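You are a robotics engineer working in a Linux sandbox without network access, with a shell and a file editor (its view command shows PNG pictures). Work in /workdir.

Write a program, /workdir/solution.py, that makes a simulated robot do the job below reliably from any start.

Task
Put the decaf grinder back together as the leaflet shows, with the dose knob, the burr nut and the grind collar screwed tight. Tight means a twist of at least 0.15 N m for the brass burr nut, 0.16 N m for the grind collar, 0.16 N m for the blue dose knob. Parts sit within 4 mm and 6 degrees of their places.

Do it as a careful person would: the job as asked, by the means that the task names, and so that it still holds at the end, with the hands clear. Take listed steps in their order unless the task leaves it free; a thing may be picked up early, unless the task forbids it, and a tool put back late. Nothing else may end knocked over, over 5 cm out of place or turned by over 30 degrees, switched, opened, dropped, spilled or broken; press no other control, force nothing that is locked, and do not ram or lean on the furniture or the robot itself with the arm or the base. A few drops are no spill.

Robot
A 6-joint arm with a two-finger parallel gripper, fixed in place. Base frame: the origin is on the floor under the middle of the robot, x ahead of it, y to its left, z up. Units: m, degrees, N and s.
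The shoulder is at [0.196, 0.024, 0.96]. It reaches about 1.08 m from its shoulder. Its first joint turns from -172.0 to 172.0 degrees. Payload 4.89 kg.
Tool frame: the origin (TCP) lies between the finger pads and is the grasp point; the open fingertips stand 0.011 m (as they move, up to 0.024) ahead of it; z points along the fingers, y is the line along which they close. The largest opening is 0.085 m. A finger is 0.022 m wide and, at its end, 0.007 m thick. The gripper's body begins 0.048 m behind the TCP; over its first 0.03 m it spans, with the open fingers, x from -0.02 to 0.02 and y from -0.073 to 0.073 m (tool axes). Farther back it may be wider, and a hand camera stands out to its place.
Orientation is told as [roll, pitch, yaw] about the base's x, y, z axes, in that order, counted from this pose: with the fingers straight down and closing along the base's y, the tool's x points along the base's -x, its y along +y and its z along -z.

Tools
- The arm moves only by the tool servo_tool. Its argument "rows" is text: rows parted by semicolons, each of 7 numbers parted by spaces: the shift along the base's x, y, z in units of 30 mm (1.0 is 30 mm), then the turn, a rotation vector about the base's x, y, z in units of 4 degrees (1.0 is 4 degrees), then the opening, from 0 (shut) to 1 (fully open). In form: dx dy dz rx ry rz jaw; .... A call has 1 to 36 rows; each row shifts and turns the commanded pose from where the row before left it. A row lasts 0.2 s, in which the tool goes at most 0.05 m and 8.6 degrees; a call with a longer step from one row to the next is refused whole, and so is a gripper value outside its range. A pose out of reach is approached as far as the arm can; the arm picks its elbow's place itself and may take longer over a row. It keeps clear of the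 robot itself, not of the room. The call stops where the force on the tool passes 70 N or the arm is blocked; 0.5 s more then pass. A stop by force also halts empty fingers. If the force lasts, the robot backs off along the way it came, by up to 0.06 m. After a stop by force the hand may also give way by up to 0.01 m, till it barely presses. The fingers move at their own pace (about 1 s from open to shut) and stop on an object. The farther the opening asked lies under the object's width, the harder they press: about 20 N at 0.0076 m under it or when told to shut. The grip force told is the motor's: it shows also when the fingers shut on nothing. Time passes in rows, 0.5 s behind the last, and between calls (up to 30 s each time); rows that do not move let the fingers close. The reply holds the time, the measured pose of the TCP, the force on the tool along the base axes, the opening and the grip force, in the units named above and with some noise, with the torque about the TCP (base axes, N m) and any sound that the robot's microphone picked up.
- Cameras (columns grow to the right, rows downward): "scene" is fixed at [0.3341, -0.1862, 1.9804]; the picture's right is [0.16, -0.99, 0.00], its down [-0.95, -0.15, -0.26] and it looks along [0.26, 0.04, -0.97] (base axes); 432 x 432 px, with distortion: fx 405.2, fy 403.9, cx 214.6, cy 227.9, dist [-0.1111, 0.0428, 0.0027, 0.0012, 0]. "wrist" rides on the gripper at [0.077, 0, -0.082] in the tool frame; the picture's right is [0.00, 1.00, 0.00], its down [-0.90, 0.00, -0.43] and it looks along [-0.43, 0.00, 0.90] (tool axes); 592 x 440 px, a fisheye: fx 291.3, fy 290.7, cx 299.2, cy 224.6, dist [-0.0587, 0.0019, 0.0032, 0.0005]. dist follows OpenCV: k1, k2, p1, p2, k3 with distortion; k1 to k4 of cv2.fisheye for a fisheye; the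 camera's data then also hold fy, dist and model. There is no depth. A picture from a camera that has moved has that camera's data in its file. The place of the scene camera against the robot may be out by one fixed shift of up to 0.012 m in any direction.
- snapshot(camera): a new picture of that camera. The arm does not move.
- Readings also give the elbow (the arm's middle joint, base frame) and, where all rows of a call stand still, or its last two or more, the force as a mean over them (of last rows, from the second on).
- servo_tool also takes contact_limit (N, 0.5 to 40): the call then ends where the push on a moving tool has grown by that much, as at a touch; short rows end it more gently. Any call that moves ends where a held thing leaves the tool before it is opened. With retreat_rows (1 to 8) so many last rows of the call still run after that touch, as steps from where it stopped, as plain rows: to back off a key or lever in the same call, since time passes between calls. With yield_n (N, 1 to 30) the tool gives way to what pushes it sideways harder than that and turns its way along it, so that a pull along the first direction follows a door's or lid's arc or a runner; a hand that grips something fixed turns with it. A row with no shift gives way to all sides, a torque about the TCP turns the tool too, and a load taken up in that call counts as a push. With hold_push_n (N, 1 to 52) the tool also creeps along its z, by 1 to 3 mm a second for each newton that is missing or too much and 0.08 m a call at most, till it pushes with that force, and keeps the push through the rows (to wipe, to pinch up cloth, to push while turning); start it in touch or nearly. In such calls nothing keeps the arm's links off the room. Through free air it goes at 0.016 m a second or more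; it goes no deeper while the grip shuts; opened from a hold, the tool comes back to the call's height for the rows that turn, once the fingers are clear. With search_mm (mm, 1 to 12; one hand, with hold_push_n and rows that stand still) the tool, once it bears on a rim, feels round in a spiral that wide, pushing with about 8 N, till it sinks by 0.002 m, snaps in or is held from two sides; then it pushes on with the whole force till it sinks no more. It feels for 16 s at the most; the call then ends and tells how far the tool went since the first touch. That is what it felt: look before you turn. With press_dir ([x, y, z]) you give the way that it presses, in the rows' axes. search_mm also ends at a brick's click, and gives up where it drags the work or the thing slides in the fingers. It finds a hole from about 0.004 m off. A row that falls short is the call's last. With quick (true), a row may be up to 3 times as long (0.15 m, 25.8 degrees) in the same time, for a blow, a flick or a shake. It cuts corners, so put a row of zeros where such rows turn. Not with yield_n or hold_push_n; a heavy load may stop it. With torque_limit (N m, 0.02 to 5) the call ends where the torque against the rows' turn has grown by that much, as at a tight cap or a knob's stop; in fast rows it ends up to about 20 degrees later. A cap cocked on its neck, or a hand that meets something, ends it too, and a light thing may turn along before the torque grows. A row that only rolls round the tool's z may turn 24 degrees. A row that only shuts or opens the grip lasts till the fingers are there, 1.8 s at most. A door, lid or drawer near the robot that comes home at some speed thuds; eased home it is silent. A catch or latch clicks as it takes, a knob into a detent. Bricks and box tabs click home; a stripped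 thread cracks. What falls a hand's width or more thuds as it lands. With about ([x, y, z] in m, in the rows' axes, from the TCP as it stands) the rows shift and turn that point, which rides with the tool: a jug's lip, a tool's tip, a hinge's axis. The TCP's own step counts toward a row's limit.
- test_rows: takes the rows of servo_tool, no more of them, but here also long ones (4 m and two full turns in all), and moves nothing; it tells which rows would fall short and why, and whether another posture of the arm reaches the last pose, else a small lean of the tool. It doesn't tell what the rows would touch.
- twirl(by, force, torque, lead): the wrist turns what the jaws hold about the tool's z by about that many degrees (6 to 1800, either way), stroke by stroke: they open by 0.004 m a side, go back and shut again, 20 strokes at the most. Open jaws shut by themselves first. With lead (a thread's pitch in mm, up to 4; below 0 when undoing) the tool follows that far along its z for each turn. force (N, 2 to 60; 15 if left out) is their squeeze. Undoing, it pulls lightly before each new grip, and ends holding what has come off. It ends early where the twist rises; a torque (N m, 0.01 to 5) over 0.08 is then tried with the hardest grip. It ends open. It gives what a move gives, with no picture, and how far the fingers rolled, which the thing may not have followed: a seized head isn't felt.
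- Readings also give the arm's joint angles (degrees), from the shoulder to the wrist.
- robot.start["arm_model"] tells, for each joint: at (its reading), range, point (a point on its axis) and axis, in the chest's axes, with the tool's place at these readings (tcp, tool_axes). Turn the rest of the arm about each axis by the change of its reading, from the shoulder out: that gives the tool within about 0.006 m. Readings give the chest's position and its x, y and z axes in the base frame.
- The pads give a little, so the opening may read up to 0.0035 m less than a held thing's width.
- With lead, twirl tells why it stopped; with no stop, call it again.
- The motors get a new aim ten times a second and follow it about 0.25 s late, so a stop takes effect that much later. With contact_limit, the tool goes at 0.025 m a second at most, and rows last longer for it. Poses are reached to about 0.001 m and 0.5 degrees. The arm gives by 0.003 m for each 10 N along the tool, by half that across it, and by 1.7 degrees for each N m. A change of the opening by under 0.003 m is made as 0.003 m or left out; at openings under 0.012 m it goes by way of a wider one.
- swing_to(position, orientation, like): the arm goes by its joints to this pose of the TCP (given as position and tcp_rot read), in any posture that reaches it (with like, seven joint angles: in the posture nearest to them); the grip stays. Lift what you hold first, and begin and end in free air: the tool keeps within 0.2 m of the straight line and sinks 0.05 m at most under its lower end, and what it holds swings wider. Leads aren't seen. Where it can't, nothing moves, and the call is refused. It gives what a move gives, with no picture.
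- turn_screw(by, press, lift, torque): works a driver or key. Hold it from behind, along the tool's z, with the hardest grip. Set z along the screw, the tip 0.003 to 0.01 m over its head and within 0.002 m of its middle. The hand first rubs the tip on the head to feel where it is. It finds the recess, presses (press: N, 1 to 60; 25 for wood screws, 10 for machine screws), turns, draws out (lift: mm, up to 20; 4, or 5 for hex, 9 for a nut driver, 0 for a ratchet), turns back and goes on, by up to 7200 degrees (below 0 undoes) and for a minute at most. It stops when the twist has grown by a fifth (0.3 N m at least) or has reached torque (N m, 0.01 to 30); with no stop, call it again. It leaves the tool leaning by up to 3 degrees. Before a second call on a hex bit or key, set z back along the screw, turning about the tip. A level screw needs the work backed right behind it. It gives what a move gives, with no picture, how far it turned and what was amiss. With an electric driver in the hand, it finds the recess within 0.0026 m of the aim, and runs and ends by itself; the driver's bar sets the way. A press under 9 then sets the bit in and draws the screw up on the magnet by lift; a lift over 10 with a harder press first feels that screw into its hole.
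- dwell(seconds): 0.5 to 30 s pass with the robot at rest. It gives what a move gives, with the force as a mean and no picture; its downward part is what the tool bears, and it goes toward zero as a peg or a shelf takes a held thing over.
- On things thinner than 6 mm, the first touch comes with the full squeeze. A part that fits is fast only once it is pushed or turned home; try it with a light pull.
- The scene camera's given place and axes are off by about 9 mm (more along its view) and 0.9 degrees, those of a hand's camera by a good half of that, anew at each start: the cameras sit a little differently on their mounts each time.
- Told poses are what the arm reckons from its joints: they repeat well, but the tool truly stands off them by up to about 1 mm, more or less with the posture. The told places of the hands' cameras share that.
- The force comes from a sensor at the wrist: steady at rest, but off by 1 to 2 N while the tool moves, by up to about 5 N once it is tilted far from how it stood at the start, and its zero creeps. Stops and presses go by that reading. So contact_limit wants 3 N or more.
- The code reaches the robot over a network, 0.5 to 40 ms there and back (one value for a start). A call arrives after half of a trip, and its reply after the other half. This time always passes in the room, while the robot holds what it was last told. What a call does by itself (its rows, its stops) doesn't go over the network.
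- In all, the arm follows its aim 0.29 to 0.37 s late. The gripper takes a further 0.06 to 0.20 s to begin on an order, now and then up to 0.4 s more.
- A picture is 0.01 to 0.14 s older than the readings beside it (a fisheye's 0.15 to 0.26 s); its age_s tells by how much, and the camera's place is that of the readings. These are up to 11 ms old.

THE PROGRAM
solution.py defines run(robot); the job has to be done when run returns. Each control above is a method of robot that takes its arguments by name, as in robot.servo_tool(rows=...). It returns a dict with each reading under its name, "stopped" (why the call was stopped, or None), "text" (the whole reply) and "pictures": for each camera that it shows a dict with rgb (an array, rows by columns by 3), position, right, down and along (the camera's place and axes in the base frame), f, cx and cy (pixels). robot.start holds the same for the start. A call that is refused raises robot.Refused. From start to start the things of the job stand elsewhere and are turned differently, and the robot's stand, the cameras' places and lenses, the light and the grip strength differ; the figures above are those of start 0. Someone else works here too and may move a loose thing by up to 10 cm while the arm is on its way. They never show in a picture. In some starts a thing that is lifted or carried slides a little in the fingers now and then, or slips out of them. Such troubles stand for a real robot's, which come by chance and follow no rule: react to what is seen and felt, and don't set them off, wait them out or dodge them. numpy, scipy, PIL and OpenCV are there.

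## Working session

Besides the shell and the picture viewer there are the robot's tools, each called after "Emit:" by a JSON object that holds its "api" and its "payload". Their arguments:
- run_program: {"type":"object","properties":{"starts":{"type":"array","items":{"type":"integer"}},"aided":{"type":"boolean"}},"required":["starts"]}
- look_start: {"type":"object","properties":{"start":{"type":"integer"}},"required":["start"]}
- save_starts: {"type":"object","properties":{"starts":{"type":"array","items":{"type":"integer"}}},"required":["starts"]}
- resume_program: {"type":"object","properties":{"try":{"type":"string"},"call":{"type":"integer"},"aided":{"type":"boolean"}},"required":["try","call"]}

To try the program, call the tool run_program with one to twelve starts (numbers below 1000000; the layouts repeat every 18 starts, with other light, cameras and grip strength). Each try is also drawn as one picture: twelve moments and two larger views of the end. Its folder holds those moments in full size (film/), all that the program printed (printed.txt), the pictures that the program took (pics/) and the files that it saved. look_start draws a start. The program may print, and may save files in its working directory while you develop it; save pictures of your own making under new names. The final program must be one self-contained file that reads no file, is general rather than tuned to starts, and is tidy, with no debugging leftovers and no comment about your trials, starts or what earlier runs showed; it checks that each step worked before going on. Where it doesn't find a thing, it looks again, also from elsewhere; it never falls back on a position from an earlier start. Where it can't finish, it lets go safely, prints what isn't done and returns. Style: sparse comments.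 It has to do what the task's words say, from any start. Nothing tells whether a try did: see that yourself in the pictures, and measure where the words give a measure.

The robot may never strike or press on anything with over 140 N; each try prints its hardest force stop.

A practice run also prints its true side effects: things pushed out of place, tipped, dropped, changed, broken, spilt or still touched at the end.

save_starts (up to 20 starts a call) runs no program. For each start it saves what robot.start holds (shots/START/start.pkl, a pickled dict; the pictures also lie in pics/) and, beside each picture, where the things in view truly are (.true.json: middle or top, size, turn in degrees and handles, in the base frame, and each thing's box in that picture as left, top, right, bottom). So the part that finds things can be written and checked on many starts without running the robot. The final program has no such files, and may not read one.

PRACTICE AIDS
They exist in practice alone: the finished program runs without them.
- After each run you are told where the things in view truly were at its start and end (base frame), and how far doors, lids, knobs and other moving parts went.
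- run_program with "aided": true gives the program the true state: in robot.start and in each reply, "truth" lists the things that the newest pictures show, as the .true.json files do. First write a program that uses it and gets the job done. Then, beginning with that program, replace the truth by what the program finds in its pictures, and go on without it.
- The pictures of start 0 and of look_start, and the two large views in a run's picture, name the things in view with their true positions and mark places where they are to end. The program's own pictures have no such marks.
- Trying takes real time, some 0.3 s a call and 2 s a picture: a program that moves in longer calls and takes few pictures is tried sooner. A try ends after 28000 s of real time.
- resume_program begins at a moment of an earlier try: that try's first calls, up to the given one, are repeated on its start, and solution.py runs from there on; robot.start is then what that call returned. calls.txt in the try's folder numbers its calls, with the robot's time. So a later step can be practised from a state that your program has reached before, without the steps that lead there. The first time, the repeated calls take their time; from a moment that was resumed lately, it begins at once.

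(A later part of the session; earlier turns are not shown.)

```bash
cd /workdir && cat src/70_work.py
```

```text
TABLE_GUESS = 0.74
CARRY_STEP = 0.024
OVERVIEW = np.array([(-0.17, 0.13), (-0.17, 0.38), (0.05, 0.38), (0.05, 0.13),
                     (0.05, -0.13), (0.05, -0.38), (-0.17, -0.38), (-0.17, -0.13)])
SHIFTS = ((0, 0), (-0.04, 0.04))


def plainly_seen(thing):
    if thing.kind == 'spring':
        return thing.score > (0.66 if thing.perched else 0.76)
    return thing.score > (0.38 if thing.perched else 0.3)


class Seeker:
    """Takes the hand around and finds things with its camera."""

    def __init__(self, robot):
        self.hand = Hand(robot)
        self.scene = self.planner = self.load = None
        self.grip_gap, self.last_seen = 0.0, {}

    def note(self, *words, **values):
        pass

    def look(self):
        view = self.hand.look()
        view.find_white(self.scene.tabletop)
        return view

    @property
    def gripping(self):
        return bool(self.load) and self.hand.gap > self.grip_gap - 2.5 * MM

    def check_grip(self):
        if self.load and not self.gripping:
            raise Trouble('it slipped out of the fingers')

    def travel(self, goal):
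        route = self.planner.route(self.hand.pose, goal, self.hand.span, self.load)
        stopped = self.hand.move(*route, step=CARRY_STEP if self.load else 0.048)
        self.check_grip()
        if stopped or norm(self.hand.pose.p - goal.p) > 8 * MM:
            raise Trouble('the hand did not get where it was sent')

    def look_from(self, pose):
        self.travel(pose)
        return self.look()

    def register(self):
        """Finds the grinder, and with it the camera's error on its mount; returns the pictures taken."""
        for y, yaw in ((-0.12, 0), (-0.4, -30), (0.15, 10), (-0.25, 20)):
            self.hand.move(Pose((0.62, y, 1.2), tool_axes(yaw)))
            views = [self.hand.look()]
            grinder = find_grinder(views[0], TABLE_GUESS)
            if grinder is None:
                continue
            for x, z, turn, lean in ((-60, 300, 90, 0), (-60, 300, 0, 0), (-60, 300, -90, 0), (-130, 260, 0, 20)):
                self.hand.move(within_reach(grinder * Pose(vec(x, 0, z) * MM, tool_axes(turn, lean))))
                views.append(self.hand.look())
            grinder, mount, share = calibrate(views, grinder)
            if share > 0.5:
                self.hand.mount, self.scene = mount, Scene(grinder)
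                self.planner = Planner(self.scene)
                for view in views:
                    view.camera = view.told * mount
                    view.find_white(self.scene.tabletop)
                return views[1:]
        raise GiveUp('the grinder was not found')

    def views_over(self, spots, height):
        """Pictures from above some spots, given in the grinder's frame."""
        views, gap = [], self.hand.span
        for x, y in spots:
            poses = (self.scene.frame * Pose((x, y, z), tool_axes(0)) for z in np.arange(height, 0.5, 0.04))
            pose = next((k for k in map(within_reach, poses) if self.planner.clear([k], gap, None, 20 * MM)), None)
            if pose:
                views.append(self.look_from(pose))
        return views

    def views_around(self, p):
        return self.views_over(self.scene.frame.inv()(p)[:2] + [(-0.03, -0.09), (0.11, 0), (-0.03, 0.09)], 0.22)

    def views_of(self, thing, count):
        return [self.look_from(pose) for pose in self.planner.vantages(thing, self.hand.span, count)]

    def survey(self, names):
        views = self.register()
        for shift in SHIFTS:
            if any(name not in self.scene.things for name in names):
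                views += self.views_over(OVERVIEW + shift, 0.28)
                self.scene.find(names, views)

    def sight(self, name, views):
        """The thing as some pictures show it near its known pose; its score is no better than the newest allows."""
        thing = self.scene.things[name]
        for view in views:
            self.scene.unmask(view, name)
        found = self.scene.examine(thing, views if thing.perched or thing.kind == 'spring' else views[-1:], TRUST)
        newest = self.scene.rate(found, views[-1])
        self.note('sight', name, score=found.score, newest=newest, pose=found.pose, old=thing.pose, up=found.perched)
        found.pose, found.score = found.like(thing.pose), min(found.score, 1.5 * newest)
        return found

    def candidates(self, name, everywhere):
        """Likely finds for a thing: where it was, around there, all over the table, and where it was disbelieved."""
        scene, views = self.scene, []
        doubted = [thing for thing in scene.phantoms if thing.kind == kind_of(name)]
        if name in scene.things:
            self.last_seen[name] = scene.things[name].centre
            yield scene.things.pop(name)
        near = self.last_seen.get(name, self.hand.pose.p)
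        for shift in (None, *SHIFTS) if everywhere else (None,):
            views += self.views_over(OVERVIEW + shift, 0.28) if shift else self.views_around(near)
            for _ in range(3):
                thing = scene.find_lost(name, views, TABLE if shift else scene.patch_around(near))
                self.note('search', name, found=thing and (thing.score, thing.pose.p, thing.pose.tilt, thing.perched))
                if thing is None:
                    break
                thing.perched = True
                yield thing
                scene.phantoms.append(thing)
            if shift == SHIFTS[0]:
                yield from sorted(doubted, key=lambda thing: -thing.score)[:1]

    def locate(self, name, everywhere=True):
        """Looks closely at the places where a thing may be, until one shows it; returns those pictures, or None.

        If no place on the whole table shows it plainly, the best of them will do.
        """
        things, faint = self.scene.things, []
        for thing in self.candidates(name, everywhere):
            things[name] = thing
            views = self.views_of(thing, 3 if thing.perched or thing.kind == 'spring' else 1)
            things[name] = self.sight(name, views)
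            if plainly_seen(things[name]):
                return views
            faint.append(things.pop(name))
        self.scene.phantoms.clear()
        best = max(faint, key=lambda thing: thing.score, default=None)
        if everywhere and best and best.score > (0.4 if best.kind == 'spring' else 0.2):
            things[name] = best
            return self.views_of(best, 1)
        return None

    def has_strayed(self, name, view):
        """Whether a picture shows the place of a thing without it."""
        thing = self.scene.things[name]
        self.scene.unmask(view, name)
        if view.shows(thinned(thing.corners, 100)).mean() < 0.7 or unit(view.camera.p - thing.centre)[2] < 0.7:
            return False
        score = self.scene.examine(thing, [view], TRUST).score
        self.note('stray', name, score=score)
        return score < 0.2

    def inspect(self, name):
        """Finds a thing, and those of its neighbours that have been moved; returns close pictures of it."""
        things = self.scene.things
        views = self.locate(name)
        if views is None:
            raise GiveUp(f'the {name} was not found')
        strays = [other for other in self.scene.neighbours(name, 0.18) if self.has_strayed(other, views[-1])]
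        for other in strays:
            old = things[other]
            self.locate(other, everywhere=False)
            things.setdefault(other, old)
        return views


class Worker(Seeker):
    """Picks loose things up and sets them down."""

    @property
    def held(self):
        """Where the load is."""
        return self.hand.pose * self.load.pose

    def holding_at(self, pose):
        """The tool's pose that puts the load at a pose."""
        return pose * self.load.pose.inv()

    def approach(self, grip, views):
        """Brings the open fingers over a thing and takes a last look; returns the tool's pose for the grip."""
        hand, name, hold = self.hand, grip.load.name, grip.load.hold
        thing = self.scene.things[name]
        thing.pose = planned = grip.tool * grip.load.pose
        rise = thing.corners[:, 2].max() + 18 * MM - grip.tool(vec(0, 0, tip_reach(hold.width)))[2]
        distance = rise / -grip.tool.axis[2]
        hand.jaw = grip.opening / FULL_GAP
        found = self.sight(name, [*views, self.look_from(within_reach(backed(grip.tool, distance)))])
        if found.score < 0.4 * thing.score:
            self.planner.fumbled.append(grip)
            raise Trouble('it is not where it was')
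        self.scene.things[name] = found
        if norm(found.pose(hold.anchor) - planned(hold.anchor)) > 6 * MM or found.pose.axis @ planned.axis < 0.96:
            found.perched = True
            raise Trouble('it does not lie as it did')
        tool = found.pose * grip.load.pose.inv()
        hand.settle(backed(tool, distance), vec(0, 0, 0.02), tolerance=0.7 * MM)
        return tool

    def pick(self, grip, views):
        hand, name, hold = self.hand, grip.load.name, grip.load.hold
        tool = self.approach(grip, views)
        if hand.shift(tool.axis * ((tool.p - hand.pose.p) @ tool.axis), step=5 * MM, rest=1, contact_limit=5):
            if norm(hand.pose.p - tool.p) > 4 * MM:
                self.fumble(grip, 'the fingers met something on their way')
            hand.shift(-1 * MM * tool.axis)
        hand.set_gap(0)
        if not hold.least < hand.gap < hold.most:
            hand.set_gap(max(grip.opening, hand.gap + 10 * MM))
            self.fumble(grip, 'the fingers missed it')
        view = self.look()
        self.scene.unmask(view, name)
        thing, across = self.scene.things.pop(name), tool.R[:, 1]
        pose = thing.pose.moved(across * ((view.tool.p - tool.p) @ across))
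        if thing.kind != 'spring':
            pose = refine(thing.shape, pose, [view], (4, 3, 2, 1.5))
        self.note('gripped', name, pose=pose, tool=view.tool)
        self.load, self.grip_gap = Load(name, view.tool.inv() * pose, hold), hand.gap

    def fumble(self, grip, why):
        """Notes a failed grip; after a few in one place, the thing is not believed to be there."""
        self.planner.fumbled.append(grip)
        if sum(norm(other.tool.p - grip.tool.p) < 0.03 for other in self.planner.fumbled) % 3 == 0:
            self.disbelieve(grip.load.name)
        raise Trouble(why)

    def disbelieve(self, name):
        self.scene.phantoms.append(self.scene.things.pop(name))
        self.last_seen[name] = self.scene.phantoms[-1].centre

    def check_load(self):
        """Looks whether the load has slid in the fingers."""
        load = self.load
        if load.kind != 'spring':
            view = self.look()
            pivot = view.tool(vec(0, 0, tip_reach(self.grip_gap) - 7 * MM))
            pose = sag(load.shape, view.tool * load.pose, view, pivot, view.tool.R[:, 1], load.kind in PERIODS)
            self.note('hover', load.kind, pose=pose, old=view.tool * load.pose)
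            load.pose = view.tool.inv() * pose

    def align(self, pose, tolerance):
        self.check_grip()
        self.hand.settle(self.holding_at(pose), self.load.pose.p, tolerance)
        self.check_grip()

    def lower(self, goal):
        """Lowers the load until it touches, at most to a little under a pose."""
        self.hand.shift((goal.p[2] - self.held.p[2] - 5 * MM) * UP, step=5 * MM, contact_limit=4)
        self.check_grip()

    def set_down(self, path):
        self.travel(self.holding_at(path[0]))
        self.check_load()
        self.align(path[0], 1 * MM)
        self.lower(path[-1])
        self.release(lifted(path[-1], self.scene.table - Thing(self.load.kind, path[-1]).bottom), loose=True)

    def put_aside(self):
        """Sets the load down on a free spot."""
        for paths in self.planner.detours(self.load.name, Thing(self.load.kind, self.held)):
            path = self.planner.best_path(self.load, self.hand.pose, paths, math.inf, {})[1]
            if path:
                return self.set_down(path)
        raise GiveUp(f'there is no room to put the {self.load.name} down')

    def move_aside(self, name, views):
        """Takes a thing to a free spot; false if it cannot be gripped."""
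        choice = self.planner.plan_detour(name, self.hand.pose)
        if choice:
            self.pick(choice[0], views)
            self.set_down(choice[1])
        return bool(choice)

    def release(self, pose, loose):
        load, self.load = self.load, None
        self.scene.things[load.name] = Thing(load.kind, pose, loose)
        self.withdraw(load.hold.free)

    def withdraw(self, gap):
        self.hand.set_gap(gap)
        self.hand.move(within_reach(backed(self.hand.pose, 0.05)), step=0.02)
```

```bash
cd /workdir && cat src/80_job.py src/90_run.py; cat dev/log.py dev/drop.py build.py
```

```text
class Step:
    """A step of the leaflet, in mm: the part, its seat and yaw in the grinder's frame, how far above the seat it meets
    its guide, how far above it may be let go, the part that it is centred on, and the turns and pitch of its thread."""

    def __init__(self, name, seat, entry, yaw=0.0, slack=3.0, on=None, turns=0, pitch=0.0):
        self.name, self.kind, self.on = name, kind_of(name), on
        self.seat, self.entry, self.yaw, self.slack = vec(*seat) * MM, entry * MM, yaw, slack * MM
        self.turns, self.pitch, self.thread = turns, pitch, turns * pitch * MM


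STEPS = [
    Step('pan', (-119, 0, 18), 4, slack=5),
    Step('star', (-120, 0, 95), 52, yaw=90),
    Step('sweeper', (-120, 0, 121), 26),
    Step('knob', (-120, 0, 137), 10, turns=6, pitch=1.25),
    Step('ring', (-120, 0, 95), 56),
    Step('doser lid', (-120, 0, 151.3), 5, on='ring'),
    Step('burr', (0, 0, 170.3), 37),
    Step('nut', (0, 0, 196), 11, turns=6, pitch=1.25),
    *[Step(f'spring {k + 1}', (*post[:2] / MM, 187.5), 23, slack=9) for k, post in enumerate(POSTS)],
    Step('carrier', (0, 0, 183.5), 27),
    Step('collar', (0, 0, 178), 60, turns=3, pitch=2.2),
    Step('pin', (0, -69, 150), 22),
    Step('hopper', (0, 0, 224), 13),
    Step('guard', (0, 0, 253), 72, on='hopper'),
    Step('hopper lid', (0, 0, 318.5), 5, on='hopper'),
]
HOVER = 14 * MM
TWISTS = (0.24, 0.24, 0.24, 0.22, 0.2, 0.2, 0.19, 0.18, 0.17)
ATTEMPTS = 10


class Job(Worker):
    """Works through the leaflet."""

    def seat(self, step, yaw=0.0):
        seat = self.scene.frame * Pose(step.seat, spin(UP, step.yaw + yaw))
        return Pose((*self.scene.things[step.on].pose.p[:2], seat.p[2]), seat.R) if step.on else seat

    def paths(self, step):
        """The ways, each with its cost, by which a part may come to its seat."""
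        if step.kind == 'pan':
            short = self.seat(step) * Pose((-3.5 * MM, 0, 0))
            over = lifted(short, 12 * MM)
            entries = [(abs(a) / 30, over * Pose(toward(a + 180) * 0.109)) for a in range(-90, 91, 30)]
            return [(cost, [lifted(entry, 0.02), entry, over, short]) for cost, entry in entries]
        seats = [self.seat(step, yaw) for yaw in range(0, 360, PERIODS.get(step.kind, 15))]
        return [(drop / 2, [lifted(seat, step.entry + HOVER), lifted(seat, drop * MM + step.thread)])
                for seat in seats for drop in ((0, 4, 8) if step.kind == 'spring' else (0,))]

    def over_seat(self, step, pose):
        offset = pose.p - self.seat(step).p
        return norm(offset[:2]) < (60 if step.kind == 'pan' else 15) * MM and offset[2] > -8 * MM

    def fetch(self, step):
        """Takes up a part so that it can go to its seat, and returns the path there.

        If need be, the part or a neighbour in the way is first taken to a roomier spot.
        """
        name, moved = step.name, []
        for _ in range(6):
            views = self.inspect(name)
            choice = self.planner.plan_fitting(name, self.paths(step), self.hand.pose, square=bool(step.turns))
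            if choice:
                self.pick(choice[0], views)
                return choice[1]
            if not self.move_aside(name, views):
                others = (other for other in self.scene.neighbours(name, 0.07) if other not in moved)
                moved.append(next((other for other in others if self.move_aside(other, self.inspect(other))), None))
                if moved[-1] is None:
                    break
        self.disbelieve(name)
        raise Trouble('it cannot be gripped where it seems to be')

    def caught(self, step):
        """Whether the load is held by its thread against a light pull."""
        return bool(step.turns and self.hand.shift(16 * MM * UP, step=2 * MM, contact_limit=11) and self.gripping)

    def insert(self, step, path):
        """Takes the load along its path and down onto its seat or thread; feels for the way in if it stands proud."""
        hand, goal = self.hand, path[-1]
        if not self.over_seat(step, self.held):
            self.travel(self.holding_at(path[0]))
            self.check_load()
            hand.move(*map(self.holding_at, path[1:-1] or path[:1]), step=0.02, rest=1)
        elif self.caught(step):
            return
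        for reach in (4, 7):
            self.align(path[-2], (0.6 if self.load.shape.radius > 0.05 else 0.35) * MM)
            self.lower(goal)
            self.note('lowered', step.name, height=self.held.p[2] - goal.p[2], pose=self.held)
            if self.held.p[2] - goal.p[2] > (1.5 if step.turns else 2.5) * MM:
                hand.send([STILL] * 2, hold_push_n=8, search_mm=reach, press_dir=[0, 0, -1])
                self.check_grip()
                self.note('searched', step.name, height=self.held.p[2] - goal.p[2], pose=self.held)
            miss = self.held.p - goal.p
            if miss[2] < step.slack and norm(miss[:2]) < 5 * MM or self.caught(step):
                return
            hand.shift((path[-2].p[2] - self.held.p[2]) * UP, step=0.01, rest=3)
            self.check_grip()
            self.check_load()
        hand.move(*map(self.holding_at, path[-2::-1]), step=0.02)
        raise Trouble('it does not go down on its seat')

    def slide_home(self, step):
        """Slides the load forward until it meets its stop."""
        seat = self.seat(step)
        for _ in range(3):
            short = (seat.p - self.held.p) @ seat.R[:, 0]
            met = self.hand.shift((short + 6 * MM) * seat.R[:, 0], step=1.5 * MM, contact_limit=4)
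            self.check_grip()
            self.note('slid', step.name, met=met, pose=self.held)
            if not met:
                break
            if norm((seat.p - self.held.p)[:2]) < 4 * MM:
                return self.hand.shift(-1 * MM * seat.R[:, 0], rest=2)
        raise Trouble('it does not meet its stop')

    def reach_down(self, height):
        """Lowers the opened fingers to their hold on a load that stands at a height, if they are too high for it."""
        hand, hold = self.hand, self.load.hold
        excess = hand.pose.p[2] - tip_reach(hold.width) - (height + hold.anchor[2] - hold.depth)
        if excess > 2.5 * MM:
            hand.set_gap(max(hold.free, hand.gap))
            hand.shift((1 * MM - excess) * UP, step=2 * MM, rest=2, contact_limit=5)

    def screw(self, step):
        """Screws the load down until the twist rises, asking for less, though still enough, while the fingers slip.

        A part that binds too soon is undone.
        """
        hand, due, turned, binds = self.hand, step.turns * 360, 0.0, 0
        hand.send([STILL] * 3, hold_push_n=4)
        self.check_grip()
        for torque in TWISTS:
            ahead = max(due - turned, 0)
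            self.reach_down(self.seat(step).p[2] + step.thread * ahead / due)
            rolled, why = hand.twirl(by=min(ahead + 400, 1800), force=20 if ahead > 720 else 40, torque=torque,
                                     lead=step.pitch if ahead else 0.1)
            turned += abs(rolled)
            self.note('twirled', step.name, rolled=rolled, why=why, pose=self.held)
            if hand.gap < self.load.hold.least:
                self.release(self.held, loose=True)
                self.disbelieve(step.name)
                raise Trouble('it fell off its thread')
            if 'rose to the torque' in why:
                if turned > due - 400:
                    return
                binds += 1
                if binds == 3:
                    break
        if turned < due - 400:
            hand.twirl(by=-min(turned + 540, 1800), force=40, lead=-step.pitch)
        hand.set_gap(0)
        if self.caught(step):
            self.release(self.seat(step), loose=False)
            raise GiveUp(f'the {step.name} is on its thread but not surely tight')
        raise Trouble('it does not take on its thread')

    def at_home(self, step, seat, pose):
        turn = wrap(pose.yaw - seat.yaw, PERIODS.get(step.kind, 1))
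        middle = SHAPES[step.kind].middle
        return norm(pose(middle) - seat(middle)) < step.slack and abs(turn) < 4.5

    def seen_at(self, step, seat, views):
        """The part's pose if some pictures show it at about its seat."""
        shape = SHAPES[step.kind]
        for view in views:
            self.scene.unmask(view, step.name, Thing(step.kind, seat))
        if step.kind == 'spring':
            score = match_outline(shape, [seat], views, reach=3 * MM)[0]
            self.note('seen', step.name, score=score, pose=seat, old=seat)
            return seat if score > (0.62 if len(views) == 1 else 0.45) else None
        pose = refine(shape, seat, views)
        score, seated = (likeness(shape, k, views, TRUST) for k in (pose, seat))
        self.note('seen', step.name, score=score, there=seated, pose=pose, old=seat)
        if max(score, seated) < 0.27:
            return None
        return pose if self.at_home(step, seat, pose) or score > 1.15 * seated else seat

    def confirm(self, step, seat):
        """Looks whether a part that was felt to be home has stayed there."""
        things, name = self.scene.things, step.name
        placed, pose = things[name], self.seen_at(step, seat, [self.look()])
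        if not (pose and self.at_home(step, seat, pose)):
            pose = self.seen_at(step, seat, self.views_of(placed, 3))
        if pose is None:
            self.last_seen[name] = things.pop(name).centre
            if self.locate(name, everywhere=False) and not self.at_home(step, seat, things[name].pose):
                raise Trouble('it has not stayed on its seat')
            things[name] = placed
        elif self.at_home(step, seat, pose):
            placed.pose = pose
        elif not step.turns:
            things[name] = Thing(step.kind, pose, perched=True)
            raise Trouble('it sits off its place')

    def recover(self, step):
        """Frees the hand after trouble."""
        if self.gripping:
            self.put_aside()
        elif self.load:
            self.note_loss(step)
        else:
            self.withdraw(self.hand.span)

    def note_loss(self, step):
        lost, load, self.load = self.held, self.load, None
        self.last_seen[load.name] = lost.p
        if load.name == step.name and self.over_seat(step, lost):
            below = Pose((*lost.p[:2], self.seat(step).p[2] + step.thread), spin(UP, lost.yaw))
            self.scene.things[step.name] = Thing(step.kind, below, perched=True)
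        self.withdraw(load.hold.free)
        if load.name != step.name:
            self.inspect(load.name)

    def fit(self, step):
        """Does a step, starting it anew where it goes wrong."""
        self.planner.fumbled.clear()
        for attempt in range(ATTEMPTS):
            try:
                if attempt:
                    self.recover(step)
                path = self.fetch(step)
                self.insert(step, path)
                if step.turns:
                    self.screw(step)
                elif step.kind == 'pan':
                    self.slide_home(step)
                seat = Pose(self.seat(step).p, path[-1].R)
                self.release(seat, loose=False)
                return self.confirm(step, seat)
            except (Trouble, self.hand.robot.Refused) as trouble:
                print(f'{step.name}: {trouble}')
        raise GiveUp(f'the {step.name} could not be fitted')

    def stand_clear(self):
        """Puts down what the hand still holds and takes the hand away from the grinder."""
        with contextlib.suppress(Trouble, GiveUp):
            if self.gripping:
                self.put_aside()
        if self.gripping:
            self.hand.shift(-0.3 * UP, step=5 * MM, contact_limit=4)
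            self.release(self.held, loose=True)
        self.load = None
        with contextlib.suppress(Trouble):
            self.travel(within_reach(self.scene.frame * Pose((-0.2, -0.15, 0.42), tool_axes(0))))
def run(robot):
    job, left = Job(robot), list(STEPS)
    try:
        job.survey([*SUPPORTS, *(step.name for step in STEPS)])
        while left:
            job.fit(left[0])
            left.pop(0)
        print('The grinder is assembled.')
    except (GiveUp, Trouble, robot.Refused) as reason:
        print(f'Stopped: {reason}. Not done: {", ".join(step.name for step in left)}.')
    if job.scene:
        job.stand_clear()
import pickle, time, os, sys, traceback
LOG = []
def r1(x, k=1000): return np.round(np.array(x) * k, 1).tolist()
class Spy:
    def __init__(s, robot, calls=0):
        s.r, s.start, s.Refused, s.calls, s.truth, s.time, s.loud = robot, robot.start, robot.Refused, calls, None, 0, False
    def __getattr__(s, name):
        def call(**k):
            r = getattr(s.r, name)(**k); s.calls += 1
            s.time = r.get('time_s', s.time)
            if name == 'snapshot':
                s.truth = r.get('truth'); s.picture = {k: v for k, v in r['pictures']['wrist'].items() if k != 'rgb'}
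            else:
                known = ('time_s', 'position', 'tcp_rot', 'ft_force', 'ft_torque', 'finger_gap', 'gripper_force', 'joint angles', 'elbow', 'chest position', 'chest axes', 'mean force', "joints allow a turn about the tool's z of")
                extra = [l[:170] for l in r['text'].split('\n') if l.split(':')[0] not in known and l != r['stopped']]
                LOG.append(dict(what='call', call=s.calls, name=name, args={a: b for a, b in k.items() if a != 'rows'}, rows=k.get('rows', '').count(';') + 1, extra=extra, reading={a: b for a, b in r.items() if a not in ('truth', 'pictures', 'text')}))
            return r
        return call
_look = Hand.look
def look(self):
    v = _look(self); s = self.robot
    LOG.append(dict(what='view', call=s.calls, time=s.time, picture=s.picture, tool=(v.tool.p, v.tool.R), gap=v.gap, truth=s.truth)); v.call = s.calls
    return v
Hand.look = look
def note(self, *words, **values):
    s = self.hand.robot
    LOG.append(dict(what='note', call=s.calls, time=s.time, words=words, values={k: (v.p, v.R) if isinstance(v, Pose) else v for k, v in values.items()}))
Seeker.note = note
def freeze(job):
    return dict(mount=(job.hand.mount.p, job.hand.mount.R), cam=(job.hand.from_camera.p, job.hand.from_camera.R), jaw=job.hand.jaw, things={n: (t.kind, t.pose.p, t.pose.R, t.loose, t.perched) for n, t in job.scene.things.items()})
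def thaw(robot, state):
    job = Job.__new__(Job); h = job.hand = Hand.__new__(Hand)
    h.robot, h.reading, h.jaw, h.mount, h.from_camera = robot, robot.start, state['jaw'], Pose(*state['mount']), Pose(*state['cam'])
    job.scene = Scene(Pose(*state['things']['grinder'][1:3])); job.planner = Planner(job.scene); job.load = None; job.grip_gap = 0.0; job.last_seen = {}
    job.scene.things.update({n: Thing(k, Pose(p, R), *l) for n, (k, p, R, *l) in state['things'].items()})
    return job
def checkpoint(job, name):
    s = job.hand.robot
    job.hand.send([STILL])
    LOG.append(dict(what='state', call=s.calls, time=s.time, name=name, state=freeze(job), position=job.hand.reading['position']))
    pickle.dump(LOG, open('log.pkl', 'wb'))
def resumed(robot):
    import glob
    if robot.start['time_s'] < 1: return None
    for f in sorted(glob.glob('../*/log.pkl'), reverse=True):
        if int(f[3:6]) < 9: break
        try: L = pickle.load(open(f, 'rb'))
        except Exception: continue
        for e in L:
            if e['what'] == 'state' and abs(e['time'] - robot.start['time_s']) < 3 and norm(np.array(e['position']) - robot.start['position']) < 0.002:
                LOG.append(dict(e)); return e
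    raise RuntimeError('no state')
_fit = Job.fit
def fit(self, step):
    checkpoint(self, step.name)
    return _fit(self, step)
Job.fit = fit
_run = run
def run(robot):
    global Job, STEPS
    state = resumed(robot); spy = Spy(robot, state['call'] if state else 0); t0 = time.process_time()
    try:
        if state:
            job = thaw(spy, state['state']); left = STEPS[[s.name for s in STEPS].index(state['name']):]
            try:
                while left:
                    job.fit(left[0]); left.pop(0)
                print('The grinder is assembled.')
            except (GiveUp, Trouble, robot.Refused) as reason:
                print('Stopped:', reason, left[0].name)
            job.stand_clear()
        else:
            _run(spy)
    except Exception:
        traceback.print_exc(file=sys.stdout)
    finally:
        pickle.dump(LOG, open('log.pkl', 'wb'))
        print('time', spy.time, 'calls', spy.calls, 'cpu', round(time.process_time() - t0))
# practice only: lets parts fall on purpose, to see where they land and whether they are recovered
import random
DROP = dict(armed=None, done=set(), job=None, rnd=None)
_insert = Job.insert
def insert(self, step, path):
    if DROP['rnd'] is None: DROP['rnd'] = random.Random(int(os.getcwd().split('start')[-1]))
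    DROP['job'] = self
    DROP['armed'] = step if step.name not in DROP['done'] and DROP['rnd'].random() < DROP_SHARE else None
    DROP['done'].add(step.name)
    try: return _insert(self, step, path)
    finally: DROP['armed'] = None
Job.insert = insert
DROP_SHARE = 0.75
_send = Hand.send
def send(self, rows, **options):
    step, job, rnd = DROP['armed'], DROP['job'], DROP['rnd']
    if not step or len(rows) < 8: return _send(self, rows, **options)
    DROP['armed'] = None
    P = job.scene.frame.inv()(job.held(job.load.shape.middle) + np.cumsum([r[:3] * 0.03 for r in rows], axis=0))
    near = [k for k, p in enumerate(P[:-3]) if k > 3 and -0.2 < p[0] < 0.17 and abs(p[1]) < 0.11]
    k = rnd.choice(near) - 2 if near and rnd.random() < 0.75 else rnd.randrange(2, min(len(rows) - 4, 22))
    jaws = [self.jaw] * k + [(job.grip_gap + 0.012) / FULL_GAP] * 3
    for i in range(0, k + 3, 36):
        self.reading = self.robot.servo_tool(rows='; '.join(' '.join(f'{v:.5f}' for v in (*r, j)) for r, j in zip(rows[i:i + 36], jaws[i:i + 36])))
        if self.reading['stopped']: break
    job.note('dropped', step.name, t=k * 0.2, pose=job.held)
    _send(self, [STILL])
    return 'dropped'
Hand.send = send
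_fit2 = Job.fit
def fit(self, step):
    if step.on and step.on not in self.scene.things: return
    try: _fit2(self, step)
    except GiveUp as why:
        print('   FAILED', why); self.note('failed', step.name); self.load = None
        if step.name in self.scene.things and step.name in ('ring', 'hopper'): self.scene.things['lost ' + step.name] = self.scene.things.pop(step.name)
Job.fit = fit
import sys, glob, re
source = '\n\n\n'.join(open(f).read().strip('\n') for f in sorted(glob.glob('src/*.py')))
open('sol.py', 'w').write(source + '\n')
if sys.argv[1:]:
    source = '\n\n\n'.join([source] + [open(f).read().strip('\n') for f in sys.argv[1:]])
else:
    source = source.replace("    def note(self, *words, **values):\n        pass\n\n", '')
    source = re.sub(r'(?m)^ *self\.note\(.*\n', '', source)
open('solution.py', 'w').write(source + '\n')
```

```bash
cd /workdir && for f in tmp/ed.py tmp/ua.py tmp/u2.py tmp/u6.py tmp/u8.py tmp/u9.py tmp/u10.py tmp/g4.py tmp/mock.py; do echo "#### $f"; cat $f; done
```

```text
#### tmp/ed.py
def sub(path, *pairs):
    s=open(path).read()
    for a,b in zip(pairs[::2],pairs[1::2]):
        assert s.count(a)>=1,(path,a[:60])
        s=s.replace(a,b)
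    open(path,'w').write(s)
def cut(path,a,b,new):
    s=open(path).read(); i=s.index(a); j=s.index(b,i) if b else len(s)
    open(path,'w').write(s[:i]+new+s[j:])
#### tmp/ua.py
"""Unaided runs: views from pics only."""
import sys,pickle,json,glob,os; sys.path.insert(0,'.'); sys.path.insert(0,'tmp')
from lg import *
class URun:
    def __init__(s,name):
        s.dir=(glob.glob(f'keep/*{name}')+glob.glob(f'runs/*{name}'))[0]
        s.files=sorted(glob.glob(s.dir+'/pics/*_wrist.png'),key=lambda f:int(f.split('/')[-1].split('_')[0]))[1:]
        s.snaps=[(int(l.split()[0]),float(l.split()[1])) for l in open(s.dir+'/calls.txt') if 'snapshot' in l]
        assert len(s.files)==len(s.snaps),(len(s.files),len(s.snaps))
        s.file={c:f for (c,t),f in zip(s.snaps,s.files)}; s.calls=[c for c,t in s.snaps]
        s.cam=Pose(*Run('020_start88').states[0]['state']['cam']); s.mount=Pose(); s.top=None
        while json.load(open(s.file[s.calls[1]][:-3]+'json'))['position'][2]>1.25: s.calls.pop(0)
        if not os.path.exists(s.dir+'/cal.pkl'):
            V=[s.view(c) for c in s.calls[:5]]
            g,m,share=calibrate(V,find_grinder(V[0],0.74)); pickle.dump((g.p,g.R,m.p,m.R),open(s.dir+'/cal.pkl','wb'))
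        a=pickle.load(open(s.dir+'/cal.pkl','rb')); s.g,s.mount=Pose(*a[:2]),Pose(*a[2:]); s.top=Scene(s.g).tabletop
    def view(s,call,gap=0.085):
        f=s.file[call]; j=json.load(open(f[:-3]+'json')); pic={**j,'rgb':cv2.imread(f)[...,::-1].copy()}
        v=View(pic,told_camera(pic)*s.cam,gap,s.mount); v.call=call
        if s.top is not None: v.find_white(s.top)
        return v
    def survey(s):
        f=s.dir+'/survey.pkl'; sc=Scene(s.g)
        if not os.path.exists(f):
            n=13; names=[*SUPPORTS,*(k.name for k in STEPS)]
            sc.find(names,[s.view(c) for c in s.calls[1:13]])
            if any(k not in sc.things for k in names):
                print('second pass for',[k for k in names if k not in sc.things]); sc.find(names,[s.view(c) for c in s.calls[1:21]])
            pickle.dump({n:(t.kind,t.pose.p,t.pose.R,t.loose,t.perched,t.score) for n,t in sc.things.items()},open(f,'wb'))
        sc.things.update({n:Thing(k,Pose(p,R),*l) for n,(k,p,R,*l) in pickle.load(open(f,'rb')).items()}); return sc
    def scene(s,upto):
        sc=s.survey()
        for st in STEPS:
            if st.name==upto: break
            sc.things[st.name]=Thing(st.kind,s.g*Pose(st.seat,spin(UP,st.yaw)),loose=False)
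        return sc
#### tmp/u2.py
from ua import *
r=URun('021_start108'); sc=r.scene('carrier'); sc.things.pop('carrier')
V=[r.view(c,0.049) for c in (423,425,427)]
_ad=Scene.admit
def admit(self,names,found):
    found=list(found)
    for t in sorted(found,key=lambda t:-t.score)[:5]: print('  ',t.kind,r1(t.pose.p),round(t.pose.tilt),round(t.pose.yaw),round(t.score,2),t.perched,self.possible(t))
    print(); admit.best=max(found,key=lambda t:t.score); admit.all.append(admit.best); return _ad(self,names,found)
admit.all=[]
Scene.admit=admit
t=sc.find_lost('carrier',V,sc.patch_around(vec(0.6,0.15,0.76)))
print(t)
b=admit.all[0]
for v in V: sc.mask(v); print(likeness(b.shape,b.pose,[v]))
mont([crop(v,b.centre,0.06,500,[(b.shape,b.pose)]) for v in V]+[crop(v,b.centre,0.06,500) for v in V],3,'tmp/a.png',1)
print(sc.table,b.bottom,[ (n,b.clashes(o),round(b.gap_to(o)*1000)) for n,o in sc.things.items()])
#### tmp/u6.py
from ua import *
r=URun('021_start100'); sc=r.scene('pin'); sc.things.pop('pin'); G=r.g.inv()
_ad=Scene.admit
def admit(self,names,found):
    found=list(found)
    for t in sorted(found,key=lambda t:-t.score)[:5]: print('  ',t.kind,r1(G(t.pose.p)),round(t.pose.tilt),round(heading(t.pose.axis)),round(t.score,2),t.perched,self.possible(t))
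    print(); return _ad(self,names,found)
Scene.admit=admit
for cs in ((298,300,302),(304,306,308)):
    V=[r.view(c,0.022) for c in cs]
    t=sc.find_lost('pin',V,sc.patch_around(vec(0.7,0.09,0.76)))
    f=Thing('pin',t.pose.turned(spin(UP,180),t.pose(vec(0,0,0.0335))))
    for v in V: sc.mask(v)
    a,b=sc.examine(t,V),sc.examine(f,V); print(cs,a.score,b.score,r1(G(b.pose.p)),[ (round(likeness(a.shape,a.pose,[v]),2),round(likeness(a.shape,b.pose,[v]),2)) for v in V])
t=sc.things['pin']=b
pl=Planner(sc); start=V[-1].tool
job=Job.__new__(Job); job.scene=sc
step=[s for s in STEPS if s.name=='pin'][0]
print(pl.plan_fitting('pin',job.paths(step),start,False))
opts=pl.ranked(grips('pin',t,[*closing_lines(t),*rough_lines(t)]),start)
print(len(opts))
ok=[(g,pl.picking(g)) for g in opts]; ok=[(g,c) for g,c in ok if c<1e9]
for g,c in ok: print(round(g.cost),round(c),r1(G(g.tool(vec(0,0,tip_reach(g.opening))))),np.round(G.R@g.tool.R[:,2],2),np.round(G.R@g.tool.R[:,1],2),round(g.opening*1000),g.load.hold.rough,{k:round(v*1000,1) for k,v in pl.gaps(g.tool,g.opening)[0].items()},round(pl.gaps(g.tool,g.opening)[1]*1000,1))
#### tmp/u8.py
from ua import *
r=URun('021_start108'); sc=r.survey(); G=r.g.inv()
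for n in ('spring 1','spring 2','spring 3'): sc.things.pop(n)
def propose(self, kind, sweep, poses, count, perched):
    for rough, pose in sweep.candidates(SHAPES[kind], poses, count):
        thing = self.examine(Thing(kind, pose, perched=perched), sweep.views)
        shown = max(view.shows(thinned(thing.corners, 100)).mean() for view in sweep.views); m=thing.score
        thing.score = (thing.score * rough - 0.08 if kind == 'spring' else thing.score) * ramp(shown, 0.1, 0.6)
        if thing.score>0.15: print('  ',r1(thing.centre),round(thing.pose.tilt),'rough %.2f match %.2f shown %.2f -> %.2f'%(rough,m,shown,thing.score),perched,self.possible(thing))
        yield thing
    print()
Scene.propose=propose
V=[r.view(c) for c in r.calls[1:13]]
sc.find(['spring 1','spring 2','spring 3'],V)
print('---- later')
sc=r.scene('spring 3'); sc.things.pop('spring 3')
V=[r.view(c,0.019) for c in (286,288,290)]
t=sc.find_lost('spring 3',V,sc.patch_around(vec(.905,.185,.75)))
print('---- whole')
sc.things['carrier'].pose=Pose((0.54,0.34,sc.table))
V=[r.view(c,0.049) for c in range(365,386,2)]
sc.find(['spring 3'],V)
#### tmp/u9.py
from ua import *
r=URun('021_start108'); sc=r.scene('carrier'); sc.things.pop('carrier')
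for cs in ((423,425,427),range(423,444,2)):
  V=[r.view(c,0.049) for c in cs]
  for n,t in sc.things.items():
    if t.loose:
        for v in V: sc.unmask(v,n)
        W=[v for v in V if v.shows(thinned(t.corners,100)).mean()>0.7 and unit(v.camera.p-t.centre)[2]>0.7]
        print(n,len(W),round(sc.examine(t,W,TRUST).score,2) if W else None,round(t.score,2))
r=URun('021_start100'); sc=r.scene('pin'); sc.things.pop('pin'); G=r.g.inv()
SH=Shape(SHAPES['pin'].solids[0],step=1)
V=[r.view(c,0.022) for c in (304,306,308)]
t=sc.find_lost('pin',V,sc.patch_around(vec(0.7,0.09,0.76))); sc.things['pin']=t
for cs in ((298,300,302),(304,306,308),(304,),(306,),(308,),(310,),(360,),(326,328,332)):
    V=[r.view(c,0.03) for c in cs]
    for v in V: sc.unmask(v,'pin')
    print(cs,[round(likeness(SH,t.pose.turned(spin(UP,a),t.pose(vec(0,0,0.0335))),V),2) for a in (0,180,183,186,90,270,240,300)])
#### tmp/u10.py
from ua import *
for n in (88,90,91,93,96):
    r=Run(f'020_start{n}')
    o=[]
    for e in r.L:
        if e['what']=='call':
            d=e['reading']; R=Rotation.from_euler('xyz',d['tcp_rot'],degrees=True).as_matrix()@FINGERS_DOWN
            a=angle_between(R[:,2],-UP)
            if a>40: o.append((round(a),d['ft_force'],round(d['finger_gap']*1000,1)))
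    print(n,o[:3],o[-6:], r.L[-1]['reading']['ft_force'] if 'reading' in r.L[-1] else '')
#### tmp/g4.py
# synthetic: small parts that rolled against the grinder / lie on it -> plan chain
import sys,time,random; sys.path.insert(0,'tmp')
from mock import *
def plan(sc,name):
    job=Job.__new__(Job); job.scene=sc; pl=Planner(sc); step=[s for s in STEPS if s.name==name][0]; o=''
    for k in range(5):
        t=sc.things[name]; start=pl.vantages(t,0.03,1)[-1]
        def d(g): return f"(l{angle_between(g.tool.axis,-UP):.0f} s{math.degrees(math.asin(abs(g.tool.R[2,1]))):.0f} w{g.load.hold.width*1000:.0f} c{g.cost:.0f}+{g.strain:.0f})"
        c=pl.plan_fitting(name,job.paths(step),start,bool(step.turns))
        if c: return o+'direct'+d(c[0])
        c=pl.plan_detour(name,start)
        if not c:
            c=hasattr(pl,'plan_nudge') and pl.plan_nudge(name,start)
            if not c: return o+f'NONE nb {sc.neighbours(name,0.07)}'
            G=sc.frame.inv()
            o+=f'nudge(ax{np.round(G.R@c.tool.axis,1)} y{np.round(G.R@c.tool.R[:,1],1)} by{np.round(G.R@c.shift*1000)[:2]} {"drag" if c.press else "push"} c{c.cost:.0f}) '; sc.things[name]=Thing(t.kind,t.pose.moved(c.shift*(0.5 if c.press and t.pose.tilt>20 else 0.9))); continue
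        T=Thing(t.kind,c[1][-1]); o+=f'to{T.pose.tilt:.0f}+{(T.bottom-sc.table)*1000:.0f}'+d(c[0])+' '; sc.things[name]=Thing(t.kind,lifted(T.pose,sc.table-T.bottom))
        return o
    return o+'LOOP'
def case(kind,mode,i):
    random.seed(f'{kind}{mode}{i}')
    run=random.choice(list(res)); m=Mock(run,0); sc=m.sc; job=Job.__new__(Job); job.scene=sc
    for s in STEPS:
        if s.kind==kind: break
        sc.things[s.name]=Thing(s.kind,job.seat(s),False)
    name=s.name; old=sc.things.pop(name); sh=SHAPES[kind]; tilt=random.choice(TILTS.get(kind,(0,))*2+(0,)*(kind!='pin'))
    def room(t): P=t.pose(sh.skin)+0.001*UP; return min(sc.distances(P,np.zeros(len(P)),['leaflet']).values(),default=1)
    for k in range(9999):
        way=Pose(R=spin(UP,random.gauss(0,25)+random.choice((0,180)) if mode=='edge' and random.random()<0.6 else random.uniform(0,360)))*resting(sh,spin((0,1,0),tilt))
        side=random.choice((1,1,-1)); x=random.uniform(-0.16,0.08)
        if mode=='edge':
            y=0.074+random.choice((0.0002,random.uniform(0,0.01)))-(way(sh.corners)[:,1]*side).min(); t=Thing(kind,sc.frame*Pose((x,side*y,0))*way)
        else:
            y=random.uniform(0.03,0.072); z=0.0325 if -0.165<x<-0.073 and y<0.043 else 0.018
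            t=Thing(kind,sc.frame*Pose((x,side*y,z))*way)
        if room(t)>0.0001: break
    sc.things[name]=t; return sc,name,t,run
if __name__=='__main__':
  for kind in sys.argv[1].split(','):
    for mode in sys.argv[2].split(','):
      for i in range(int(sys.argv[3])):
        sc,name,t,run=case(kind,mode,i); t0=time.time()
        try: r=plan(sc,name)
        except Trouble as e: r=str(e)
        G=sc.frame.inv()
        print(i,kind,mode,np.round(G(t.centre)*1000).astype(int),round(t.pose.tilt),round(heading(G.R@t.pose.axis)),r,f'{time.time()-t0:.0f}s',flush=True)
#### tmp/mock.py
import sys,pickle,time,copy,random; sys.path.insert(0,'.')
import sol; from sol import *
res={**pickle.load(open('tmp/scenes_new0.pkl','rb')),**pickle.load(open('tmp/scenes_new1.pkl','rb'))}
S0=pickle.load(open('shots/0/start.pkl','rb'))
CAM=Pose(S0['position'],FINGERS_DOWN).inv()*told_camera(S0['pictures']['wrist'])
class Mock:
    class Refused(Exception): pass
    def __init__(s,run,slip):
        s.g=Pose(*res[run]['grinder'][1:]); s.sc=Scene(s.g); s.pl=Planner(s.sc); s.slip=slip
        for n,(k,p,R) in res[run].items():
            if k not in('leaflet','grinder','wall'):
                t=Thing(k,Pose(p,R))
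                if k=='spring' and t.pose.tilt>20 and t.bottom>s.sc.table+0.004: t=Thing(k,Pose((*t.centre[:2],s.sc.floors(t)[-1]),s.g.R))
                s.sc.things[n]=t
        s.pose=Pose(S0['position'],FINGERS_DOWN); s.gap=0.085; s.t=0; s.held=None; s.start={**S0}; s.bad={}; s.trace=[]; s.carry=0; s.twirled=0; s.pics=0; s.picks=0
    def reading(s,stopped=None,**k):
        return dict(time_s=s.t,position=list(s.pose.p),tcp_rot=list(Rotation.from_matrix(s.pose.R@FINGERS_DOWN).as_euler('xyz',degrees=True)),finger_gap=s.gap,ft_force=[0,0,0],stopped=stopped,text='',**k)
    def snapshot(s,camera):
        c=s.pose*CAM; s.pics+=1; return dict(pictures={'wrist':{**S0['pictures']['wrist'],'position':c.p,'right':c.R[:,0],'down':c.R[:,1],'along':c.R[:,2]}})
    def letgo(s):
        n,l=s.held; s.sc.things[n]=Thing(l.kind,s.pose*l.pose); s.held=None
    def twirl(s,by,force,torque=None,lead=0):
        assert 6<=abs(by)<=1800
        st=[k for k in STEPS if k.name==s.held[0]][0]; r=min(by,st.turns*360-s.twirled); s.twirled+=r; s.pose=lifted(s.pose,-r/360*lead*MM); s.t+=r/360*25
        return s.reading('the twist at the wrist rose to the torque asked for' if r<by else None,**{'fingers rolled':r})
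    def servo_tool(s,rows,contact_limit=None,**k):
        rows=[np.array(r.split(),float) for r in rows.split(';')]; assert len(rows)<=36
        for r in rows:
            assert norm(r[:3])*0.03<=0.0501 and norm(r[3:6])*4<=8.6,r
            s.t+=max(0.2,norm(r[:3])*0.03/0.025 if contact_limit else 0)
            s.pose=Pose(s.pose.p+r[:3]*0.03,Rotation.from_rotvec(r[3:6]*4,degrees=True).as_matrix()@s.pose.R)
            want=r[6]*0.085
            if s.held and want>s.gap+0.002: s.letgo()
            if not s.held:
                was,s.gap=s.gap,want
                if want==0:
                    X=np.stack(np.meshgrid(np.arange(-10,10.1,2)*MM,np.arange(-1,1.001,0.02)*was/2,tip_reach(was-0.012)-np.arange(1,20,2)*MM),-1).reshape(-1,3)
                    hits={n:X[t.distance(s.pose(X))<0] for n,t in s.sc.things.items() if t.kind in HOLDS}; n=max(hits,key=lambda n:len(hits[n]))
                    t=s.sc.things[n]
                    if len(hits[n]):
                        s.held=(n,Thing(t.kind,s.pose.inv()*t.pose)); del s.sc.things[n]; s.gap=np.ptp(hits[n][:,1])+0.0005; s.carry=0; s.twirled=0; s.t+=1; s.doom=random.uniform(3,40) if random.random()<s.slip else 1e9; s.picks+=1
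            if not Posture(s.pose).sound: s.bad['unsound',s.held and s.held[0]]=round(Posture(s.pose).twist),round(Posture(s.pose).span,3)
            if not contact_limit and norm(r[:3])>0:
                d,h=s.pl.gaps(s.pose,s.gap,load=s.held and s.held[1])
                for n,x in {**d,'table':h}.items():
                    if x<0.0 and n!='leaflet': s.bad[n,s.held and s.held[0]]=min(s.bad.get((n,s.held and s.held[0]),9),round(x*1000,1))
            if s.held:
                n,l=s.held; p=s.pose*l.pose; low=p(l.shape.corners)[:,2].min(); s.trace.append((n,s.g.inv()(p(l.shape.middle)),low-s.sc.table)); s.carry+=1
                st=[k for k in STEPS if k.name==n][0]; seat=s.g(st.seat); near=norm((p.p-seat)[:2])<0.01
                if s.carry>s.doom:
                    tilt=random.choice((0,*TILTS.get(l.kind,()))); s.held=None; s.gap=0
                    for k in range(999):
                        c=p(l.shape.middle)+vec(random.gauss(0,0.01+k*0.001),random.gauss(0,0.01+k*0.001))
                        t=Thing(l.kind,Pose((*c[:2],s.sc.floors(Thing('nut',Pose(c)))[-1]),spin(UP,random.uniform(0,360)))*resting(l.shape,spin((0,1,0),tilt))); P=t.pose(t.shape.skin)+0.002*UP
                        if min(s.sc.distances(P,np.zeros(len(P)),['leaflet']).values(),default=1)>0.001 and s.g.inv()(c)[0]>-0.28: break
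                    s.sc.things[n]=t; s.last=(n,tilt,np.round(s.g.inv()(t.centre)*1000).tolist(),{k:round(float(v)*1000) for k,v in s.sc.distances(P,np.zeros(len(P)),['leaflet',n],0.05).items() if v<0.05})
                    print('   mock slip',n,tilt); return s.reading('the held thing left the tool')
                floor=seat[2]+st.thread if near else s.sc.table
                if contact_limit and n=='pan' and near and r[2]==0 and s.g.inv()(p.p)[0]>-0.118: return s.reading('contact')
                if contact_limit and low<floor: s.pose=lifted(s.pose,floor-low); return s.reading('contact')
        s.t+=0.6
        return s.reading()
def play(run,slip=0):
    m=Mock(run,slip)
    def register(self): self.scene=Scene(m.g); self.planner=Planner(self.scene); self.hand.move(Pose((0.62,-0.12,1.2),tool_axes(0))); return []
    def find(self,names,views,*a,**k):
        for n in names:
            if n not in self.things and n in m.sc.things: self.things[n]=Thing(m.sc.things[n].kind,m.sc.things[n].pose,score=0.9)
    Seeker.register=register; Scene.find=find; Scene.find_perched=lambda *a:None; Scene.mask=lambda *a,**k:None
    Scene.examine=lambda self,th,v,*a:next((Thing(t.kind,t.pose,score=0.9) for t in m.sc.things.values() if t.kind==th.kind and norm(t.centre-th.centre)<0.008),Thing(th.kind,th.pose))
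    sol.refine=lambda sh,p,v,r=None:p; sol.likeness=lambda sh,p,v,*a:0.8*any(t.shape is sh and norm(t.centre-p(sh.middle))<0.009 for t in m.sc.things.values()); sol.sag=lambda sh,p,*a:p; sol.match_outline=lambda sh,ps,v,reach=0:(sol.likeness(sh,ps[0],v),ps[0])
    t0=time.time(); sol.run(m); print(run,'cpu',round(time.time()-t0),'sim',round(m.t),'pics',m.pics,'picks',m.picks,m.bad,getattr(m,'last',''),flush=True)
    return m
def draw(m,run):
    im=np.full((760,1260,3),255,np.uint8); f=lambda p:(int(630-p[1]*1000),int(430-p[0]*1000))
    for n,(k,p,R) in res[run].items():
        for so in SHAPES[k].solids: cv2.fillConvexPoly(im,cv2.convexHull(np.int32([f(q) for q in m.g.inv()(Pose(p,R)(so.hull))])),(200,200,200))
    for (n,p,h),(n2,q,h2) in zip(m.trace,m.trace[1:]):
        if n==n2: c=min(1,max(h,h2)/0.15); cv2.line(im,f(p),f(q),(0,int(200*(1-c)),int(255*c)),2)
        else: cv2.putText(im,n2,f(q),0,0.5,(255,0,0))
    return im
if __name__=='__main__':
    for i,run in enumerate(res):
        if any(run.endswith('t'+a) or a=='p%d'%(i%2) for a in sys.argv[2:]): random.seed(run+sys.argv[1]); play(run,float(sys.argv[1]))
```

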